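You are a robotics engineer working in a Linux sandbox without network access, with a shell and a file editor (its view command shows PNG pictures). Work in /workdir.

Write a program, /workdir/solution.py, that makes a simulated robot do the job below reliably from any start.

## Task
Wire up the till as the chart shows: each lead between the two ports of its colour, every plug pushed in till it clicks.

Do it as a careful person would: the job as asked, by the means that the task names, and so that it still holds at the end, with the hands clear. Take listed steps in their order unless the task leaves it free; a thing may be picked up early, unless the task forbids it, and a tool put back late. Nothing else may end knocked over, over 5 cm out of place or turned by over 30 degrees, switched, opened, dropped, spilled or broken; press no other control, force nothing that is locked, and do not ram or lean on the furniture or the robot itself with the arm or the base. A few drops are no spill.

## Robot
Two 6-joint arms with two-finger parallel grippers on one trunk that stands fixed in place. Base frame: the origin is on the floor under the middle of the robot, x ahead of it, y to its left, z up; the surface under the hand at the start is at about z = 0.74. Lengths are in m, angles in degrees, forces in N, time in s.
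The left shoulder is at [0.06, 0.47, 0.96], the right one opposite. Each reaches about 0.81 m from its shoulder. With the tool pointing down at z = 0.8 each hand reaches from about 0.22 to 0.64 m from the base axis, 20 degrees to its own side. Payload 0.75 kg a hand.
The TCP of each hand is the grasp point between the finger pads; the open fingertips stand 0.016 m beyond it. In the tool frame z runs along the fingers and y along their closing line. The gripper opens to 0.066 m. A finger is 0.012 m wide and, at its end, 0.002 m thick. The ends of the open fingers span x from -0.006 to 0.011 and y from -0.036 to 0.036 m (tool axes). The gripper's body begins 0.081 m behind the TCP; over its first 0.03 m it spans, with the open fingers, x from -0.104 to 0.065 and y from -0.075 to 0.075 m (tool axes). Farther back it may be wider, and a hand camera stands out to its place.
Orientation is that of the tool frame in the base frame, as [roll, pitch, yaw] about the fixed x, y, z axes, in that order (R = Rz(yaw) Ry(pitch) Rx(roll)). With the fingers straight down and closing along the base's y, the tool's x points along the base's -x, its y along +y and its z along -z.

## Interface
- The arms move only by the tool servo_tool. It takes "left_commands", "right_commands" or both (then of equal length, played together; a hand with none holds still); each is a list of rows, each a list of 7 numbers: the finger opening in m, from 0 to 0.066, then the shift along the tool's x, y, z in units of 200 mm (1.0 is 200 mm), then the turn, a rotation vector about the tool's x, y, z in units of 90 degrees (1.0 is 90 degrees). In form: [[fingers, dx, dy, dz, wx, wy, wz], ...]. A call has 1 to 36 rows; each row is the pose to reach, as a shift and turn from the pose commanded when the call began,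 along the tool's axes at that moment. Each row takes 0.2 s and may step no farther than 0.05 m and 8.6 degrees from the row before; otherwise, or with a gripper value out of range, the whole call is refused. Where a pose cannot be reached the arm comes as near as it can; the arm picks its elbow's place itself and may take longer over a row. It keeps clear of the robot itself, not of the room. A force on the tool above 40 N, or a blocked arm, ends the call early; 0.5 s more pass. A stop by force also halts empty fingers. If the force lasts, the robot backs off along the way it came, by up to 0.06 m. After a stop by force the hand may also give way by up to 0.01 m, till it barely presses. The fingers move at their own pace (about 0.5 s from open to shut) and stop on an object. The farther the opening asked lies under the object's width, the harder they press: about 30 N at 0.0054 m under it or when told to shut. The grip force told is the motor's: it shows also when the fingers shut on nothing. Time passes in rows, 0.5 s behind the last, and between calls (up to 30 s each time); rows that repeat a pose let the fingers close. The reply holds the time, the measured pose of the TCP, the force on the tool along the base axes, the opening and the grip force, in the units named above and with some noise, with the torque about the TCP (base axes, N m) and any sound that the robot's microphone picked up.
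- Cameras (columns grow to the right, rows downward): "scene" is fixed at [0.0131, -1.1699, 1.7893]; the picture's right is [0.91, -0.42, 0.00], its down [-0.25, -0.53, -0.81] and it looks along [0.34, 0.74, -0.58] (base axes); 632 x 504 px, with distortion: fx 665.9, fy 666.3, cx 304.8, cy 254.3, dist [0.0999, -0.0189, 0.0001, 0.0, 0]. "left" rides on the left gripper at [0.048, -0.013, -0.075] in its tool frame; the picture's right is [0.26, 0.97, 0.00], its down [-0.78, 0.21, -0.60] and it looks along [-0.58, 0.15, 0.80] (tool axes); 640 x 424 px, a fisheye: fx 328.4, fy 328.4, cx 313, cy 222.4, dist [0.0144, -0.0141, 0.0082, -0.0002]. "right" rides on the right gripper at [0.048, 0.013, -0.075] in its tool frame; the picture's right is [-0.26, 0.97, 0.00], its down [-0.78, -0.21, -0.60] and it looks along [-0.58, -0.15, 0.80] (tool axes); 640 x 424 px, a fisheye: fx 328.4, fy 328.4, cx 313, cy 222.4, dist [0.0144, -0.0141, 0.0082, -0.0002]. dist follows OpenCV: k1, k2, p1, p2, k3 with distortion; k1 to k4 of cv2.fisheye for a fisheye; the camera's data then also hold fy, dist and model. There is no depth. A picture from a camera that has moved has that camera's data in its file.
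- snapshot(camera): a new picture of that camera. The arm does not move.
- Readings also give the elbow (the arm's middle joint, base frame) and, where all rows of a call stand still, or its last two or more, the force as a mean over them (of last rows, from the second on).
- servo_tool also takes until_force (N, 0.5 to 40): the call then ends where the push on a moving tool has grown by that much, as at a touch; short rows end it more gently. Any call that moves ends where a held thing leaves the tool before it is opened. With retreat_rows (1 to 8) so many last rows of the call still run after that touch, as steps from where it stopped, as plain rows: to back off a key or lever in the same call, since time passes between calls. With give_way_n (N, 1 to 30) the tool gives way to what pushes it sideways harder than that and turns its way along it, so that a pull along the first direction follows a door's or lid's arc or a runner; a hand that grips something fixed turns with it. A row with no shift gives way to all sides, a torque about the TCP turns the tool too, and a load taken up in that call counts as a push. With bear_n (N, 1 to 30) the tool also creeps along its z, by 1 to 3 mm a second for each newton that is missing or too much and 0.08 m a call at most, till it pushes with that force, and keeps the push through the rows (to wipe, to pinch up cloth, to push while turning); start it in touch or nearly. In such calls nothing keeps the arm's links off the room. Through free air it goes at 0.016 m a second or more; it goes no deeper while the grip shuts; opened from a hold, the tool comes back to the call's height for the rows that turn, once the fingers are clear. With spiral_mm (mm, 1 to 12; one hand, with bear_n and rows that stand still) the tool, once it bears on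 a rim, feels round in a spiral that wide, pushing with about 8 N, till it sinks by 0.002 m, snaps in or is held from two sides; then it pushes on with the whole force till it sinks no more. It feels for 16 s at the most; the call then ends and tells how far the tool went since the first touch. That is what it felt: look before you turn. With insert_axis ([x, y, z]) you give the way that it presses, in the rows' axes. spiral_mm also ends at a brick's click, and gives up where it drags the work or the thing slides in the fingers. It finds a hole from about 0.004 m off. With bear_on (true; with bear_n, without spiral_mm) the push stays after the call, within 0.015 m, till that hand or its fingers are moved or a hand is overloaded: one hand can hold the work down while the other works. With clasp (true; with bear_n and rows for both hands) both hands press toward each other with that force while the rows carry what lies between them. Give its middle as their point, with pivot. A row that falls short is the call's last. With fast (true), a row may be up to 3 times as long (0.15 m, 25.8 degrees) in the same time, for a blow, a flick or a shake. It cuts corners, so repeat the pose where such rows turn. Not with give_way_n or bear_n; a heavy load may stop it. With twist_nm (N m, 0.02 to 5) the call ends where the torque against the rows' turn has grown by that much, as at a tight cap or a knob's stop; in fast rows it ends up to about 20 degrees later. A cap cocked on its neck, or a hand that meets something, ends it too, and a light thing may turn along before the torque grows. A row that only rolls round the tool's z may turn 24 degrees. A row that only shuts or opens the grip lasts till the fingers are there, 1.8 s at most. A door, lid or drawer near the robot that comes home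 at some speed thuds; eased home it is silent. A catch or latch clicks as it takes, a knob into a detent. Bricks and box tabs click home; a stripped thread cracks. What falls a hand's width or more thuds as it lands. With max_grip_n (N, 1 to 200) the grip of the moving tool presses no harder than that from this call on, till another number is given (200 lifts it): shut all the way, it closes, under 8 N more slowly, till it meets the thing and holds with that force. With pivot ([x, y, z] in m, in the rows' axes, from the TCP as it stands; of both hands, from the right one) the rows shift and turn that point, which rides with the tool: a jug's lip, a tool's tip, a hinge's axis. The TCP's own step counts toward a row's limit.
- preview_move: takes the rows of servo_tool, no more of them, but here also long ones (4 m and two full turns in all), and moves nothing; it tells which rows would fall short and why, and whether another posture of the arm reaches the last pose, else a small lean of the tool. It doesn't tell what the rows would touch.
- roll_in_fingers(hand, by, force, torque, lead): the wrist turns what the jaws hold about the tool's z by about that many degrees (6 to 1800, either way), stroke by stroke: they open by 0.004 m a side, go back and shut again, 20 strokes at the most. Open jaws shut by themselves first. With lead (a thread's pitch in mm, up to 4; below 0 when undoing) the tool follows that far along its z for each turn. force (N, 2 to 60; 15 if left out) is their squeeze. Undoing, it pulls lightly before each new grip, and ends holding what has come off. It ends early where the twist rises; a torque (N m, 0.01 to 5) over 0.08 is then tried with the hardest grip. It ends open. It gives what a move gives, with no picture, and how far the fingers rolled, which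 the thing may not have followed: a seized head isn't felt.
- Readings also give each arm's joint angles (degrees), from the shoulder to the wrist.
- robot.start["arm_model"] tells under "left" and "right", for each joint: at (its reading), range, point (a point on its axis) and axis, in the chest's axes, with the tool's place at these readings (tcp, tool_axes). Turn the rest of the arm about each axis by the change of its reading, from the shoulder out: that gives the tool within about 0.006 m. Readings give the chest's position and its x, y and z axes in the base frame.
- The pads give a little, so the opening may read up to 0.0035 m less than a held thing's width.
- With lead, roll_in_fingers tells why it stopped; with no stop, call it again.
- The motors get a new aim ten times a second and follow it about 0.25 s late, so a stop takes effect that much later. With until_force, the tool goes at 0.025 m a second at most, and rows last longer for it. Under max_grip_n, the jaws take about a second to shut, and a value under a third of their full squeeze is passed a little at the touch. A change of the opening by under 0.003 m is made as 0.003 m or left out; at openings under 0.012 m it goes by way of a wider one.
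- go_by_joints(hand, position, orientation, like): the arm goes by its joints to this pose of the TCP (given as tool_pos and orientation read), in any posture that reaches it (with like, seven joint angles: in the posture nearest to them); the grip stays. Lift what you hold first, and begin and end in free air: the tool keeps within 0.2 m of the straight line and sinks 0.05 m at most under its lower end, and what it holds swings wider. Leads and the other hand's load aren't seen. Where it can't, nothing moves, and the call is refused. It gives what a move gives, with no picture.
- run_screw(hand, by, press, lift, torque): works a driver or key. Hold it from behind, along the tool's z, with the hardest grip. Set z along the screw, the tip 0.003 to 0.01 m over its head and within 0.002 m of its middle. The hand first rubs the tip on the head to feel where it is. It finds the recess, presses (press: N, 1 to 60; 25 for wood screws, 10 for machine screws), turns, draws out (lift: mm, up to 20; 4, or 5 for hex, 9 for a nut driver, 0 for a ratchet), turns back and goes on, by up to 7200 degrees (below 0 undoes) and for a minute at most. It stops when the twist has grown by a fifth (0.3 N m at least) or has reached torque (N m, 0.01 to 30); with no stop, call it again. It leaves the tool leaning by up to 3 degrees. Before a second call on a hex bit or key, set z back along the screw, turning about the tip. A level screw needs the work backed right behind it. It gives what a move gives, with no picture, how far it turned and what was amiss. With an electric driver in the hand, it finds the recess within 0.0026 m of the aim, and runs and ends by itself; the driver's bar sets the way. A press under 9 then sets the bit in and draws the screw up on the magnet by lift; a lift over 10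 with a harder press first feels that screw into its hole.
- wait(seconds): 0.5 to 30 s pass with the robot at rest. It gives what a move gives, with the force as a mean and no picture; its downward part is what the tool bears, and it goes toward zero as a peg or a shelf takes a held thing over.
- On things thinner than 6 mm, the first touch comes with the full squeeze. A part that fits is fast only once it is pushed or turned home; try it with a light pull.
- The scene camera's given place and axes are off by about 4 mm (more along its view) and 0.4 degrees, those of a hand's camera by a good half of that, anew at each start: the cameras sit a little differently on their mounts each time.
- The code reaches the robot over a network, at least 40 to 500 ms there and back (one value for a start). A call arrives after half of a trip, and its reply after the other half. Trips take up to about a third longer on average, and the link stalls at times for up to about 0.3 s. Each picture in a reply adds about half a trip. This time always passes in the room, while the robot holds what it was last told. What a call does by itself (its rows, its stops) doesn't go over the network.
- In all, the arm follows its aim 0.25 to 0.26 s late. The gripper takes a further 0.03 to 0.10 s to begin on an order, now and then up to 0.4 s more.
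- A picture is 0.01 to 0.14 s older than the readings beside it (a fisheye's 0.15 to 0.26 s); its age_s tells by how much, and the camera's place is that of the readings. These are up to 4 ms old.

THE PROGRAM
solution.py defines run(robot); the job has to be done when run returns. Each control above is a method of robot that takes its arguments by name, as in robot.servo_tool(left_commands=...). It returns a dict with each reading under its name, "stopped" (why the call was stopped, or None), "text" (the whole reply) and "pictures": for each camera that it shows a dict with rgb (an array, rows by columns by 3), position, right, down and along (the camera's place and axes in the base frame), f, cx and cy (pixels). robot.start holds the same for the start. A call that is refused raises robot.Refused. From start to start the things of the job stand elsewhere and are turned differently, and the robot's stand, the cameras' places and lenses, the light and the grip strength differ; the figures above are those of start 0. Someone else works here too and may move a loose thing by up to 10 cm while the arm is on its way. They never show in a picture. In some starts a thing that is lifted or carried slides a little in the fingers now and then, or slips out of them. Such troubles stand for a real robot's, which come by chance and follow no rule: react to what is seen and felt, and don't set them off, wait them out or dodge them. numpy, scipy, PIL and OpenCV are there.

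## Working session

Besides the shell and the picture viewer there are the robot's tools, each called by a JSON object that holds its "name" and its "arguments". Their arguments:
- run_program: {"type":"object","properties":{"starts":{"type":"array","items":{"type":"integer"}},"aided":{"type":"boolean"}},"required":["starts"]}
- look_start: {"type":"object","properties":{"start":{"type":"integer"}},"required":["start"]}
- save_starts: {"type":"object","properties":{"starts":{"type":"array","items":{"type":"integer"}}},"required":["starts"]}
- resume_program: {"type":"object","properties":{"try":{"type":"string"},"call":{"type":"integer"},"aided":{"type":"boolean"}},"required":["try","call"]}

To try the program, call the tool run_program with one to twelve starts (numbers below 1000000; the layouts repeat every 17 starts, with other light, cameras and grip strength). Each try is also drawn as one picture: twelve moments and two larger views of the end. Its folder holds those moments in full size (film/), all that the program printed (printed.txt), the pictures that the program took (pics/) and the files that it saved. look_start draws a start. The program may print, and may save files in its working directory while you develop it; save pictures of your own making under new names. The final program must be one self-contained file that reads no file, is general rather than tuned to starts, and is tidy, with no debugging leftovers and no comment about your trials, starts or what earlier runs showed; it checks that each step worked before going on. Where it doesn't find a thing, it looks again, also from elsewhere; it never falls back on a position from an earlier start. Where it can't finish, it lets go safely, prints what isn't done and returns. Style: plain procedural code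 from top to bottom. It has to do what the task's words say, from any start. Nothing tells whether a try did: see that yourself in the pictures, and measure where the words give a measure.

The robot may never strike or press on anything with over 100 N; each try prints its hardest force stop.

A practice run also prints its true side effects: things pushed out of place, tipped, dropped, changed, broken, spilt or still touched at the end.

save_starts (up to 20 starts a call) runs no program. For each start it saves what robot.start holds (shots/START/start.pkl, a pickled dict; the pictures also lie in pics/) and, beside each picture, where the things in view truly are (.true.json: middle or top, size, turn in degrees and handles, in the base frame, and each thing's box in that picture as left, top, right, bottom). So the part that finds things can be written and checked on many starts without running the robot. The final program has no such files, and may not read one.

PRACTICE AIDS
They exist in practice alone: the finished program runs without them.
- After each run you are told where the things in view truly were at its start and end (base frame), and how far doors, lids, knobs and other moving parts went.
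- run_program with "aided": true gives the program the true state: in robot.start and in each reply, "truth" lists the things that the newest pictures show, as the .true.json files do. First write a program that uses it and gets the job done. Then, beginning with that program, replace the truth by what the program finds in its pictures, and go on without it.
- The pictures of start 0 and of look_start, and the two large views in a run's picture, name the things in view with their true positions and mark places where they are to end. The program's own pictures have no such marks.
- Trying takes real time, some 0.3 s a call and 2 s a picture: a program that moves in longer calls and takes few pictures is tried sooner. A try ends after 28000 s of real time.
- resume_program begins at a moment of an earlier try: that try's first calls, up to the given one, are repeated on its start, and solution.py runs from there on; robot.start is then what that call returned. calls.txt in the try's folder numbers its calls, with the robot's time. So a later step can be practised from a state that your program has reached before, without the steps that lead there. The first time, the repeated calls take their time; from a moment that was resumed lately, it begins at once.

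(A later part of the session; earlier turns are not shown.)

```bash
cd /workdir && cat src/b_vision.py
```

```text
# ---------------------------------------------------------------- pictures

def wood_gain(rgb):
    """Gains for red, green and blue that give the table top its usual colour."""
    hue, sat, value = cv2.split(cv2.cvtColor(np.float32(rgb) / 255, cv2.COLOR_RGB2HSV))
    wood = np.float32(rgb[(hue > 22) & (hue < 44) & (sat > 0.18) & (sat < 0.62) & (value > 0.25) & (value < 0.95)])
    return WOOD / WOOD[1] / np.median(wood / wood[:, 1:2], axis=0) if len(wood) > 2000 else np.ones(3)


def fisheye(lens, angle):
    k, a2 = lens["dist"], angle * angle
    return 1 + a2 * (k[0] + a2 * (k[1] + a2 * (k[2] + a2 * k[3])))


def to_rays(lens, pixels):
    flat = (pixels - [lens["cx"], lens["cy"]]) / [lens["f"], lens["fy"]]
    angle = radius = np.linalg.norm(flat, axis=-1, keepdims=True)
    for _ in range(4):
        angle = radius / fisheye(lens, angle)
    return np.concatenate([unit(flat) * np.sin(angle), np.cos(angle)], axis=-1)


def to_pixels(lens, points):
    angle = np.arccos(np.clip(unit(points)[..., 2:], -1, 1))
    return unit(points[..., :2]) * angle * fisheye(lens, angle) * [lens["f"], lens["fy"]] + [lens["cx"], lens["cy"]]


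def sample(image, pixels, outside=0.0):
    return ndimage.map_coordinates(np.float32(image), [pixels[..., 1], pixels[..., 0]], order=1, cval=outside)


def outline(image, mask, colour):
    """Points on the rim of a colour's patches, to a fraction of a pixel, with their outward directions."""
    rows, cols = np.nonzero(mask & ~ndimage.binary_erosion(mask, border_value=1))
    down, right = np.gradient(cv2.GaussianBlur(np.float32(mask), (0, 0), 1.2))
    out = -np.c_[right[rows, cols], down[rows, cols]]
    keep = np.linalg.norm(out, axis=1) > 0.08
    points, out = np.c_[cols, rows][keep].astype(float), unit(out[keep])
    tint = cv2.GaussianBlur(image @ np.float32(TINT[colour]), (0, 0), 0.6)
    steps = np.linspace(-3, 3, 13)
    for _ in range(2):
        across = sample(tint, points[:, None] + steps[:, None] * out[:, None])
        low = across[:, -3:].mean(axis=1)
        rise = np.maximum(across[:, :3].mean(axis=1) - low, 1e-3)
        share = np.clip((across - low[:, None]) / rise[:, None], -0.1, 1.1)
        move = 0.5 * (share.sum(axis=1) - share[:, 0] / 2 - share[:, -1] / 2) - 3
        points = points + np.clip(move, -2, 2)[:, None] * out
    keep = (rise > 10) & (abs(move) < 0.7) & (points > 4).all(axis=1) & (points < np.array(mask.shape[::-1]) - 5).all(axis=1)
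    return points[keep], out[keep]


def make_view(hand, picture):
    arm = ARM[hand]
    lens = {key: picture[key] for key in ("f", "fy", "cx", "cy", "dist")}
    image = np.float32(picture["rgb"] * arm["gain"])
    hue, sat, value = cv2.split(cv2.cvtColor(cv2.GaussianBlur(image, (0, 0), 0.7) / 255, cv2.COLOR_RGB2HSV))
    view = {"hand": hand, "lens": lens, "mask": {}, "edges": {}, "sat": sat, "value": value,
            "wood": (hue > 20) & (hue < 46) & (sat > 0.28) & (value > 0.12),
            "joints": joints_for(hand, camera_pose(picture) @ inverse(arm["mount"]))}
    for colour, (first, last, least) in HUE.items():
        strength = sat * value * (((hue - first) % 360 < last - first) & (sat > least))
        mask = strength > np.maximum(0.07, 0.4 * cv2.dilate(strength, np.ones((11, 11))))
        points, out = outline(image, mask, colour)
        rays = to_rays(lens, points)
        view["mask"][colour] = mask
        view["edges"][colour] = rays, unit(to_rays(lens, points + out) - rays)
    view["camera"] = true_camera(hand, view["joints"])
    return view


# ---------------------------------------------------------------- fitting plugs and ports to outlines

def box_distance(points, half, rounding):
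    over = abs(points) - np.array(half) + rounding
    return np.linalg.norm(np.maximum(over, 0), axis=-1) + np.minimum(over.max(axis=-1), 0) - rounding


def plug_distance(colour, points):
    behind = -points[..., 0] - BODY[colour][0]
    cone = np.hypot(points[..., 1], points[..., 2]) - BOOT[1] + (BOOT[1] - BOOT[2]) * behind / BOOT[0]
    boot = np.maximum(cone, np.maximum(behind - BOOT[0], -behind - 0.002))
    return np.minimum(box_distance(points, BODY[colour], ROUNDING), boot)


def slope(distance, points):
    return unit(np.stack([distance(points + d) - distance(points - d) for d in np.eye(points.shape[1]) * 2e-4], axis=1))


def plug_rim(colour, eye, rays):
    """For each ray: by how much it misses the plug, where it comes nearest, and the outward direction there."""
    depth, span = -rays @ eye, 0.03
    for count in (21, 7, 7):
        trials = depth[:, None] + np.linspace(-span, span, count)
        miss = plug_distance(colour, eye + trials[..., None] * rays[:, None])
        depth, span = trials[np.arange(len(rays)), miss.argmin(axis=1)], 2 * span / (count - 1)
    points = eye + depth[:, None] * rays
    out = slope(lambda p: plug_distance(colour, p), points)
    out = unit(out - rays * np.sum(out * rays, axis=1, keepdims=True))
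    on_plug = points[:, 0] > 0.002 - BODY[colour][0] - BOOT[0]
    return np.where(on_plug, miss.min(axis=1) + 0.0008 * depth, 1.0), points, out


def plate_distance(colour, points):
    return np.maximum(box_distance(points, PLATE[:2], PLATE[2]), -box_distance(points, HOLE[colour][:2], HOLE[colour][2]))


def plate_rim(colour, eye, rays):
    depth = -eye[0] / np.maximum(rays[:, 0], 1e-3)
    points = eye + depth[:, None] * rays
    flat = np.c_[np.zeros(len(rays)), slope(lambda p: plate_distance(colour, p), points[:, 1:])]
    out = unit(np.cross(np.cross([1, 0, 0], flat), rays))
    lean = np.sum(out * flat, axis=1)
    return plate_distance(colour, points[:, 1:]) * abs(lean) - 0.0009 * depth, points, out * np.sign(lean)[:, None]


def fit(view, colour, rim, guess, spread, gates=(6, 4, 3, 2, 1.5, 1.5), start=None):
    """Moves a pose till its shape lies on the colour's outline. The spread tells how far (m) and by how
    many degrees it may be off the guess, along its own axes. Gives the pose and the length of rim matched (m)."""
    rays, outs = view["edges"][colour]
    pose = guess if start is None else start
    toward = apply(inverse(view["camera"]), pose[:3, 3])
    near = (np.linalg.norm(np.cross(rays, toward), axis=1) < 0.036) & (rays @ toward > 0)
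    rays, outs = rays[near], outs[near]
    pixel = np.linalg.norm(toward) / view["lens"]["f"]
    firmness = 1 / (np.array(spread) * [1, 1, 1, RAD, RAD, RAD]) ** 2
    if len(rays) < 12:
        return pose, 0.0
    for gate in gates:
        camera = inverse(pose) @ view["camera"]
        miss, points, out = rim(colour, camera[:3, 3], rays @ camera[:3, :3].T)
        agrees = np.sum(out * (outs @ camera[:3, :3].T), axis=1) > 0.7
        weight = agrees * np.clip(1 - (miss / pixel / gate) ** 2, 0, 1) ** 2
        rows = np.c_[out, np.cross(points, out)]
        weighted = rows.T * weight / (0.8 * pixel) ** 2
        off = frame_twist(inverse(guess) @ pose)
        pose = pose @ twist_frame(np.linalg.solve(weighted @ rows + np.diag(firmness), weighted @ miss - firmness * off))
    return pose, np.sum(weight > 0.2) * pixel


def plug_points(colour):
    """Points whose hulls make up a plug's body and its boot."""
    corners = np.array(np.meshgrid([-1, 1], [-1, 1], [-1, 1])).reshape(3, -1).T
    body = (corners[:, None] * (np.array(BODY[colour]) - 0.002 * (1 - np.eye(3)))).reshape(-1, 3)
    ring = np.array([[0, np.cos(a), np.sin(a)] for a in np.arange(8) * np.pi / 4])
    back = np.array([-BODY[colour][0], 0, 0])
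    return body, np.vstack([back + ring * BOOT[1], back - [BOOT[0], 0, 0] + ring * BOOT[2]])


def lying_plug(colour, x, y, yaw, on_side):
    return frame([x, y, TABLE_Z + BODY[colour][1 if on_side else 2]], rot_z(yaw) @ rot_x(on_side * np.pi / 2))


def draw_hull(shape, pixels):
    canvas = np.zeros(shape, np.uint8)
    cv2.fillConvexPoly(canvas, cv2.convexHull(np.int32(np.round(pixels * 8))), 1, shift=3)
    return canvas


def match_plug(view, colour, spot, free):
    """The likeliest poses of a plug lying near a spot on the table, by matching its silhouette to the free mask."""
    eye, step = view["camera"][:3, 3], 0.001
    along = unit(spot - eye)
    right = unit(np.cross(along, view["camera"][:3, 1]))
    axes = np.array([right, np.cross(along, right)])
    grid = (np.stack(np.meshgrid(np.arange(101), np.arange(101)), axis=-1) - 50) * step
    patch = sample(free, to_pixels(view["lens"], apply(inverse(view["camera"]), spot + grid @ axes)))
    found = []
    for on_side in (False, True)[:1 + (colour != "red")]:
        for yaw in np.arange(0, 360, 12) * RAD:
            pose = lying_plug(colour, *spot[:2], yaw, on_side)
            ways = [apply(pose, part) - eye for part in plug_points(colour)]
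            body, boot = [draw_hull((71, 71), (w * ((spot - eye) @ along / (w @ along))[:, None]) @ axes.T / step + 35) for w in ways]
            whole = body | boot
            pattern = np.float32(whole) + 1.5 * (whole - body) - 0.8 * (cv2.dilate(whole, np.ones((7, 7))) - whole)
            _, score, _, best = cv2.minMaxLoc(cv2.matchTemplate(patch, np.float32(pattern), cv2.TM_CCORR))
            way = spot + (np.array(best) - 15) * step @ axes - eye
            place = eye + way * (spot[2] - eye[2]) / way[2]
            found.append((score / pattern.clip(0).sum(), on_side, lying_plug(colour, *place[:2], yaw, on_side)))
    return sorted(found, key=lambda f: -f[0])


def plug_look(view, colour, pose):
    """How well a plug at this pose explains the picture: the share of its body and of its boot in its colour,
    the share of that colour where its metal tip would be, and its silhouette."""
    mask = view["mask"][colour]
    local = inverse(view["camera"]) @ pose
    body, boot = [draw_hull(mask.shape, to_pixels(view["lens"], apply(local, part))) > 0 for part in plug_points(colour)]
    return mask[body].sum() / max(body.sum(), 1), mask[boot & ~body].mean() if (boot & ~body).any() else 1.0, body | boot


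def find_plugs(view, colour, rough=False):
    """The plugs of a colour that lie on the table, each as a dict with its pose. Rough: the camera's pose is still in doubt."""
    free = view["mask"][colour].copy()
    eye, turn = view["camera"][:3, 3], view["camera"][:3, :3]
    thickness = cv2.distanceTransform(np.uint8(free), cv2.DIST_L2, 5)
    rows, cols = np.nonzero((thickness > 2.5) & (thickness >= cv2.dilate(thickness, np.ones((7, 7)))))
    rays = to_rays(view["lens"], np.c_[cols, rows].astype(float)) @ turn.T
    depth = (TABLE_Z + 0.0065 - eye[2]) / np.minimum(rays[:, 2], -1e-3)
    spots, radius = eye + rays * depth[:, None], thickness[rows, cols] * depth / view["lens"]["f"]
    likely = (radius > 0.0042) & (radius < 0.017) & (depth < 0.5) & (rays[:, 2] < -0.3) & (spots[:, 0] < 0.72)
    spread = (0.02, 0.02, 0.02, 4, 4, 20) if rough else (0.01, 0.01, 0.002, 4, 3, 20)
    plugs, tried = [], []
    for i in sorted(np.nonzero(likely)[0], key=lambda i: -radius[i]):
        if not free[rows[i], cols[i]] or any(np.linalg.norm(spots[i] - t) < 0.012 for t in tried):
            continue
        tried.append(spots[i])
        matches, fits = match_plug(view, colour, spots[i], free), []
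        for score, on_side, guess in matches:
            if score < max(0.5, matches[0][0] - 0.12) or len(fits) == 4:
                break
            if any(on_side == f["on_side"] and guess[:3, 0] @ f["pose"][:3, 0] > 0.8 for f in fits):
                continue
            order = [0, 2, 1, 3, 5, 4] if on_side else range(6)
            pose, rim = fit(view, colour, plug_rim, guess, np.array(spread)[order])
            body, boot, shape = plug_look(view, colour, pose)
            off = abs(pose[2, 3] - guess[2, 3]) / spread[2]
            fits.append({"colour": colour, "pose": pose, "on_side": on_side, "rim": rim, "filled": body, "shape": shape,
                         "merit": rim / 0.11 + body + 0.5 * boot - 0.02 * off ** 2 - 0.04 * on_side})
        best = max(fits, key=lambda f: f["merit"], default=None)
        if best and best["rim"] > 0.045 and best["filled"] > 0.7 and free[best["shape"]].mean() > 0.6:
            shape = best.pop("shape")
            free &= ~shape
            around = ndimage.binary_dilation(shape, iterations=6) & ~ndimage.binary_dilation(shape, iterations=2)
            if view["wood"][around].mean() > 0.35:
                plugs.append(best)
    return plugs


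def find_ports(view, colour, rough=False):
    """The poses of the empty ports of a colour that are wholly in sight."""
    eye, turn = view["camera"][:3, 3], view["camera"][:3, :3]
    labels, _ = ndimage.label(view["mask"][colour])
    ports = []
    for label, box in enumerate(ndimage.find_objects(labels), 1):
        patch = labels[box] == label
        if not 80 < patch.sum() < 12000:
            continue
        pixels = np.argwhere(patch)[:, ::-1] + [box[1].start, box[0].start]
        hull = cv2.convexHull(np.int32(pixels))
        area = cv2.contourArea(hull) + cv2.arcLength(hull, True) / 2
        ray = turn @ to_rays(view["lens"], pixels.mean(axis=0))
        if not 0.5 < patch.sum() / area < 0.99 or ray[0] < 0.2:
            continue
        fits = []
        for yaw in (0, -25 * RAD, 25 * RAD):
            facing = max(ray @ rot_z(yaw)[:, 0], 0.1)
            place = eye + ray * view["lens"]["f"] * np.sqrt(4 * PLATE[0] * PLATE[1] * facing / area)
            if abs(place[2] - PORT_Z) > 0.06 or not 0.3 < place[0] < 0.75:
                continue
            if not rough:
                place = eye + ray * (PORT_Z - eye[2]) / ray[2] if ray[2] < -0.25 else place
            spread = (0.03, 0.03, 0.03, 4, 4, 15) if rough else (0.02, 0.02, 0.002, 0.3, 0.3, 15)
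            pose, rim = fit(view, colour, plate_rim, frame(place, rot_z(yaw)), spread, (8, 5, 3, 2, 1.5, 1.5))
            whole = (cv2.arcLength(hull, True) + 2 * np.sqrt(np.pi * max(area - patch.sum(), 0))) * gap(pose, view["camera"]) / view["lens"]["f"]
            fits.append((rim / whole, pose))
        share, pose = max(fits, key=lambda f: f[0], default=(0, None))
        if share > 0.55 and abs(pose[2, 3] - PORT_Z) < (0.04 if rough else 0.008) and plate_look(view, colour, pose):
            ports.append(pose)
    return ports


def plate_look(view, colour, pose):
    """Whether the picture shows this colour all over the plate, but neither in its hole nor around it."""
    grid = np.array(np.meshgrid(np.linspace(-0.018, 0.018, 25), np.linspace(-0.014, 0.014, 21))).reshape(2, -1).T
    seen = sample(view["mask"][colour], to_pixels(view["lens"], apply(inverse(view["camera"]) @ pose, np.c_[np.zeros(len(grid)), grid])))
    distance, hole = plate_distance(colour, grid), box_distance(grid, HOLE[colour][:2], HOLE[colour][2]) < -0.0015
    return seen[distance < -0.0015].mean() > 0.88 and seen[hole].mean() < 0.5 and seen[(distance > 0.0015) & ~hole].mean() < 0.25


# ---------------------------------------------------------------- calibration

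def group_sightings(views, rough):
    """Gathers what the views show into landmarks: (height, [(view, place in its camera's frame), ...])."""
    marks = []
    for view in views:
        view["camera"] = true_camera(view["hand"], view["joints"])
        for colour in COLOURS:
            sights = [("port", PORT_Z, pose) for pose in find_ports(view, colour, rough)]
            sights += [("plug", TABLE_Z + BODY[colour][1 if p["on_side"] else 2], p["pose"])
                       for p in find_plugs(view, colour, rough) if p["filled"] > 0.88 and p["rim"] > 0.07]
            for kind, height, pose in sights:
                sight = (view, apply(inverse(view["camera"]), pose[:3, 3]))
                marks.append({"kind": (kind, colour), "height": height, "sights": [sight]})
    return marks


def mark_place(mark):
    return np.median([apply(true_camera(view["hand"], view["joints"]), local) for view, local in mark["sights"]], axis=0)


def merge_marks(marks, reach):
    """Joins sightings of one kind from different views, the nearest first."""
    marks = [dict(mark, place=mark_place(mark)) for mark in marks]
    while True:
        pairs = [(np.linalg.norm(a["place"] - b["place"]) / reach[a["kind"][0]], i, j)
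                 for i, a in enumerate(marks) for j, b in enumerate(marks[:i])
                 if a["kind"] == b["kind"] and not any(u is v for u, _ in a["sights"] for v, _ in b["sights"])]
        if not pairs or min(pairs)[0] > 1:
            return marks
        _, i, j = min(pairs)
        other = marks.pop(i)
        marks[j]["sights"] = marks[j]["sights"] + other["sights"]
        marks[j]["place"] = mark_place(marks[j])


def adjust(views, marks):
    """Finds the arms' errors that make all sightings of each landmark agree."""
    spread = np.r_[np.array([1, 0.7, 0.7, 3, 2, 3]) * RAD, [0.0012] * 3, [0.2 * RAD] * 3, [0.003] * 3, [0.4 * RAD] * 2]
    sights = [(k, next(i for i, v in enumerate(views) if v is view), local)
              for k, mark in enumerate(marks) for view, local in mark["sights"]]
    which, where, local = (np.array(column) for column in zip(*sights))
    heights = np.array([mark["height"] for mark in marks])
    sure = np.array([0.0005 if mark["kind"][0] == "port" else 0.001 for mark in marks])
    ranges = np.linalg.norm(local, axis=1, keepdims=True)
    ways = local / ranges

    def misfit(x):
        errors = dict(zip(HANDS, x.reshape(2, -1) * spread))
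        cameras = np.array([true_camera(v["hand"], v["joints"], errors[v["hand"]]) for v in views])[where]
        places = np.einsum("nij,nj->ni", cameras[:, :3, :3], local) + cameras[:, :3, 3]
        along = np.einsum("nij,nj->ni", cameras[:, :3, :3], ways)
        outer = along[:, :, None] * along[:, None, :]
        root = (np.eye(3) - outer) / (0.0003 + 0.0015 * ranges[..., None]) + outer / (0.15 * ranges[..., None] ** 2)
        info, pull = np.zeros((len(marks), 3, 3)), np.zeros((len(marks), 3))
        info[:, 2, 2], pull[:, 2] = 1 / sure ** 2, heights / sure ** 2
        np.add.at(info, which, root @ root)
        np.add.at(pull, which, np.einsum("nij,nj->ni", root @ root, places))
        best = np.linalg.solve(info, pull[..., None])[..., 0]
        return np.r_[np.einsum("nij,nj->ni", root, places - best[which]).ravel(), (best[:, 2] - heights) / sure, x]

    x = np.concatenate([ARM[hand]["errors"] / spread for hand in HANDS])
    for loss in ("soft_l1", "cauchy"):
        x = least_squares(misfit, x, loss=loss, f_scale=2.0, max_nfev=25).x
    for hand, errors in zip(HANDS, x.reshape(2, -1) * spread):
        ARM[hand]["errors"] = errors


def calibrate(views):
    """Works out the arms' errors from the plugs and ports in the views. Gives the landmarks."""
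    sightings = group_sightings(views, True)
    adjust(views, sightings)
    adjust(views, merge_marks(sightings, {"port": 0.05, "plug": 0.015}))
    adjust(views, merge_marks(sightings, {"port": 0.03, "plug": 0.012}))
    marks = merge_marks(group_sightings(views, False), {"port": 0.02, "plug": 0.008})
    adjust(views, marks)
    for view in views:
        view["camera"] = true_camera(view["hand"], view["joints"])
    return marks
```

```bash
cd /workdir && cat src/c_motion.py src/d_world.py
```

```text
# ---------------------------------------------------------------- moving

def tool_turn(yaw, tilt, lean=0.0):
    """The fingers point down and by the tilt toward the heading; the camera looks that way from behind them."""
    return rot_z(yaw) @ rot_x(lean) @ rot_y(np.pi - tilt)


def backed(pose, distance):
    return pose @ frame((0, 0, -distance))


def joint_room(q):
    """By how many degrees the joints stay within their working range; below zero they do not."""
    return min((q / RAD - JOINT_RANGE[0]).min(), (JOINT_RANGE[1] - q / RAD).min())


def between(a, b, step, turn):
    """Poses along the straight way from a to b, b included."""
    way = frame_twist(inverse(a) @ b)
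    count = int(max(1, np.ceil(np.linalg.norm(way[:3]) / step), np.ceil(np.linalg.norm(way[3:]) / turn)))
    return [a @ twist_frame(way * k / count) for k in range(1, count + 1)]


def swing(a, b):
    """Readings along the way on which every joint turns evenly."""
    count = int(np.ceil(abs((b - a) * [1.3, 1.3, 1, 0.8, 0.8, 0.7]).max() / (4 * RAD))) + 1
    return [a + (b - a) * k / count for k in range(1, count + 1)]


def listen(reply):
    HEARD.append(str(reply.get("heard", "")))
    return reply


def trailing(arm, q):
    """By how much the joints read beyond their aims at this posture; the shoulder's share grows with the reach."""
    reach = arm["upper"] * np.sin(q[1] + arm["crank"]) + arm["fore"] * np.sin(q[1] + q[2])
    return np.where(arm["way"] > 0, *LAG) * [1, reach / 0.43, 1, 1, 1, 1]


def send(robot, hand, aims, **options):
    """Gives the motors these aims one after the other, in as many rows and calls as that takes."""
    arm = ARM[hand]
    aims = [pose for a, b in zip([arm["aim"]] + aims, aims) for pose in between(a, b, 0.047, 8 * RAD)]
    for first in range(0, len(aims), 36):
        part = aims[first:first + 36]
        ways = [frame_twist(inverse(arm["aim"]) @ aim) for aim in part]
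        rows = [[float(v) for v in (arm["opening"], *way[:3] / 0.2, *way[3:] / (np.pi / 2))] for way in ways]
        reply = listen(robot.servo_tool(**{hand + "_commands": rows}, **options))
        arm["joints"], arm["width"] = joints_for(hand, read_pose(reply, hand)), reply[hand + "_gripper_width"]
        arm["force"] = np.array(reply.get(hand + "_mean force", reply[hand + "_ft_force"]))
        if "the measured one" in reply["text"]:
            arm["aim"] = read_pose(reply, hand)
        elif reply["stopped"] or "out of reach" in reply["text"]:
            arm["aim"] = pose_for(hand, arm["joints"] - trailing(arm, arm["joints"]))
        else:
            arm["aim"] = part[-1]
            continue
        raise RuntimeError(f"the {hand} arm was held up")


def follow(robot, hand, path):
    """Takes the joints through these readings. Each joint trails its aim by its friction, so the aim runs ahead."""
    arm = ARM[hand]
    aim, last, turned, aims = joints_for(hand, arm["aim"]), arm["joints"], arm["joints"], []
    for q in path:
        moves = abs(q - last) > 0.03 * RAD
        turned = np.where(moves & (np.sign(q - last) != arm["way"]), last, turned)
        arm["way"] = np.where(moves, np.sign(q - last), arm["way"])
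        aim = np.where(moves, q - trailing(arm, q), aim)
        last = np.where(moves, q, last)
        aims.append(pose_for(hand, aim))
    send(robot, hand, aims + aims[-1:] * 2)
    # A joint that has just slid some way tells where its aim really is.
    slid = (arm["joints"] - turned) * arm["way"] > 0.3 * RAD
    arm["aim"] = pose_for(hand, np.where(slid, arm["joints"] - trailing(arm, arm["joints"]), aim))


def go_straight(robot, hand, *poses, step=0.02):
    stops = [true_tool(hand), *poses]
    follow(robot, hand, [readings_for(hand, pose) for a, b in zip(stops, stops[1:]) for pose in between(a, b, step, 6 * RAD)])


def draw_back(robot, hand, distance):
    """Lifts the hand along its fingers, or as near to that as the joints allow."""
    here = true_tool(hand)
    ways = [shifted(backed(here, share * distance), (0, 0, (1 - share) * distance)) for share in (1, 0.7, 0.35, 0)]
    go_straight(robot, hand, next((way for way in ways if joint_room(readings_for(hand, way)) > -2), ways[-1]))


def step_aim(robot, hand, step, rows=3):
    send(robot, hand, [pose_for(hand, joints_for(hand, ARM[hand]["aim"]) + step)] * rows)


def nudge(robot, hand, pose):
    """A small step: the aim moves by what is missing, and through most of the play of a joint that has to turn back."""
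    arm = ARM[hand]
    step = readings_for(hand, pose) - arm["joints"]
    back = (step * arm["way"] < 0) & (abs(step) > np.array([0.08, 0.1, 0.12, 0.6, 0.4, 0.6]) * RAD)
    arm["way"] = np.where(back, -arm["way"], arm["way"])
    step_aim(robot, hand, step + 0.7 * back * arm["way"] * (LAG[1] - LAG[0]))


def ease_off(robot, hand):
    """Takes the push off the tool without moving it."""
    arm = ARM[hand]
    send(robot, hand, [pose_for(hand, arm["joints"] - trailing(arm, arm["joints"]))] * 2)


def set_fingers(robot, hand, opening):
    ARM[hand]["opening"] = opening
    send(robot, hand, [ARM[hand]["aim"]] * 5)


def look(robot, hand):
    return make_view(hand, listen(robot.snapshot(camera=hand))["pictures"][hand])


# ---------------------------------------------------------------- what stands where

def port_pose(port):
    return FACES[port["device"]] @ frame((0, port["offset"], 0))


def note_port(port, pose):
    FACES[port["device"]] = frame(pose[:3, 3], rot_z(heading(pose))) @ frame((0, -port["offset"], 0))


def empty_ports(colour):
    return [port for port in PORTS if port["colour"] == colour and not port["wired"]]


def seated(port):
    """The pose of a plug that is home in this port."""
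    return port_pose(port) @ frame((-BODY[port["colour"]][0], 0, 0))


def plug_box(colour, pose):
    length = BODY[colour][0] + (TIP[colour] + BOOT[0]) / 2
    return pose @ frame(((TIP[colour] - BOOT[0]) / 2, 0, 0)), (length, *BODY[colour][1:])


def device_boxes():
    return [(face @ frame(((front + back) / 2, 0, top - 0.2 - PORT_Z)), ((back - front) / 2, half, 0.2))
            for name, face in FACES.items() for front, back, half, top in DEVICES[name]["boxes"]]


def obstacles(loose=()):
    """The boxes to keep clear of: the deck, the devices, the plugs in them and these loose plugs."""
    boxes = [(frame((DECK[0] - 0.5, 0, DECK[1] - 0.02)), (0.5, 1.0, 0.02))] + device_boxes()
    boxes += [plug_box(port["colour"], seated(port)) for port in PORTS if port["wired"]]
    return boxes + [plug_box(plug["colour"], plug["pose"]) for plug in loose]


def clearance(points, boxes):
    into = np.array([inverse(pose) for pose, _ in boxes])
    local = points @ into[:, :3, :3].transpose(0, 2, 1) + into[:, None, :3, 3]
    return box_distance(local, np.array([half for _, half in boxes])[:, None], 0).min()


def finger_points(opening, count=None):
    finger = FINGER[:count] + [0, opening / 2, 0]
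    return np.vstack([finger, finger * [1, -1, 1]])


def hand_points(opening):
    return np.vstack([finger_points(opening), GRIPPER])


def cords_at(points):
    cells = np.round((points[..., :2] - GRID[0, 0, :2]) / CELL).astype(int).clip(0, np.array(CORDS.shape) - 1)
    return CORDS[cells[..., 0], cells[..., 1]]


def on_open_table(view, plug):
    """False for what only seems to lie on the table: a spot inside a device, or one behind a plug that is home."""
    eye, place = view["camera"][:3, 3], plug["pose"][:3, 3]
    homes = [seated(port)[:3, 3] for port in PORTS if port["wired"] and port["colour"] == plug["colour"]]
    return (clearance(place[None], obstacles()[:1] + device_boxes()) > 0
            and all(np.linalg.norm(np.cross(home - eye, unit(place - eye))) > 0.012 for home in homes))


def is_gone(view, plug):
    """Whether a near view shows bare table where the plug was."""
    shape = plug_look(view, plug["colour"], plug["pose"])[2]
    bare = view["wood"] & ~view["mask"][plug["colour"]]
    return gap(plug["pose"], view["camera"]) < 0.31 and shape.sum() > 50 and bare[shape].mean() > 0.8


def track_ports(view):
    """Moves the devices whose empty ports the view shows away from their places."""
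    for colour in COLOURS:
        for pose in find_ports(view, colour):
            port = min((port for port in PORTS if port["colour"] == colour), key=lambda port: gap(port_pose(port), pose))
            off = gap(port_pose(port), pose)
            if gap(pose, view["camera"]) < 0.3 and off < 0.12 and not port["wired"]:
                if off > 0.008 or port["lost"]:
                    note_port(port, pose)
                port["lost"] = False


def take_in(view):
    """Brings the devices, the loose plugs and the map of the cords up to date. Gives the plugs that the view shows."""
    track_ports(view)
    shown, bodies = [], np.zeros(view["wood"].shape, bool)
    for colour in COLOURS:
        seen = [plug for plug in find_plugs(view, colour) if on_open_table(view, plug)]
        seen.sort(key=lambda plug: -plug["merit"])
        known = [plug for plug in LOOSE[colour] if not is_gone(view, plug)]
        LOOSE[colour] = []
        for plug in [plug for plug in seen if gap(plug["pose"], view["camera"]) < 0.31] + known + seen:
            apart = all(gap(plug["pose"], other["pose"]) > 0.013 for other in LOOSE[colour])
            if apart and len(LOOSE[colour]) < len(empty_ports(colour)):
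                LOOSE[colour].append(plug)
        for plug in LOOSE[colour]:
            bodies |= ndimage.binary_dilation(plug_look(view, colour, plug["pose"])[2], iterations=4)
        shown += seen
    local = apply(inverse(view["camera"]), GRID)
    pixels, near = to_pixels(view["lens"], local), np.linalg.norm(local, axis=-1) < 0.31
    CORDS[near & (sample(view["wood"] | bodies, pixels) > 0.5)] = 0
    for number, colour in enumerate(COLOURS, 1):
        CORDS[near & (sample(view["mask"][colour] & ~bodies, pixels) > 0.5)] = number
    return shown


def place_devices(marks, views):
    """Sets the devices' faces from the ports among the landmarks. False if they do not add up to the chart."""
    places = {}
    for colour in COLOURS:
        found = sorted((mark for mark in marks if mark["kind"] == ("port", colour)), key=lambda mark: -len(mark["sights"]))
        found = [mark_place(mark) for mark in found]
        pair = found[:1] + [place for place in found if np.linalg.norm(place - found[0]) > 0.04][:1]
        if len(pair) < 2:
            return False
        for port, place in zip(empty_ports(colour), sorted(pair, key=lambda place: -place[1])):
            places[port["device"], colour] = place
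    for name, device in DEVICES.items():
        spots = np.array([places[name, colour] for colour in device["ports"]])
        offsets = np.array(list(device["ports"].values()))
        if len(spots) > 1:
            yaw = np.arctan2(spots[-1, 0] - spots[0, 0], spots[0, 1] - spots[-1, 1])
        else:
            poses = [(gap(pose, view["camera"]), pose) for view in views for pose in find_ports(view, *device["ports"])
                     if np.linalg.norm(pose[:3, 3] - spots[0]) < 0.03]
            yaw = np.average([heading(pose) for _, pose in poses], weights=[far ** -4 for far, _ in poses]) if poses else 0.0
        middles = spots - offsets[:, None] * rot_z(yaw)[:, 1]
        if np.ptp(middles, axis=0).max() > 0.012:
            return False
        FACES[name] = frame([*middles.mean(axis=0)[:2], PORT_Z], rot_z(yaw))
    return True


# ---------------------------------------------------------------- routes

def post(hand, x, y, z, yaw, tilt):
    """A pose given for the left hand in metres and degrees, mirrored for the right one."""
    return frame((x, y * SIDE[hand], z), tool_turn(yaw * SIDE[hand] * RAD, tilt * RAD))


def route_margin(hand, path):
    """How far (m) the gripper stays off things along these readings."""
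    points, boxes = hand_points(max(ARM[hand]["opening"], ARM[hand]["width"])), obstacles()
    points = np.vstack([points, PAD + [[-0.028, 0, 0.012], [0.025, 0, 0]]]) if ARM[hand]["opening"] == 0 else points
    places = [apply(true_tool(hand, q), points) for q in path]
    return min(min(clearance(place, boxes), place[:, 2].min() - TABLE_Z - 0.02) for place in places)


def travel(robot, hand, goal):
    """Goes through free air by the lowest route that keeps clear of things."""
    arm, here = ARM[hand], true_tool(hand)
    last = readings_for(hand, goal)
    enough = min(0.025, route_margin(hand, [arm["joints"]]), route_margin(hand, [last])) - 0.003
    routes = []
    for inward, up in ((0, 0), (0, 0.025), (0.4, 0.025), (0, 0.06), (0.6, 0.06), (1, 0.11), (1, 0.17)):
        vias = [shifted(pose, (inward * (0.31 - pose[0, 3]), 0, np.clip(0.82 + up - pose[2, 3], 0, up))) for pose in (here, goal)]
        stops = [arm["joints"]] + [readings_for(hand, via) for via in vias if up] + [last]
        path = [q for a, b in zip(stops, stops[1:]) for q in swing(a, b)]
        routes.append((route_margin(hand, path), path))
        if routes[-1][0] >= enough and all(joint_room(q) > -3 for q in stops[1:]):
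            break
    else:
        margin, path = max(routes, key=lambda route: route[0])
        if margin < min(0, enough):
            raise RuntimeError(f"the {hand} arm has no free route")
    follow(robot, hand, path)


def take_turn(robot, hand):
    """Parks the other arm, so that this one has the table to itself."""
    other = HANDS[1 - HANDS.index(hand)]
    parked = post(other, 0.28, 0.46, 1.0, 0, 0)
    if gap(true_tool(other), parked) > 0.05:
        travel(robot, other, parked)
```

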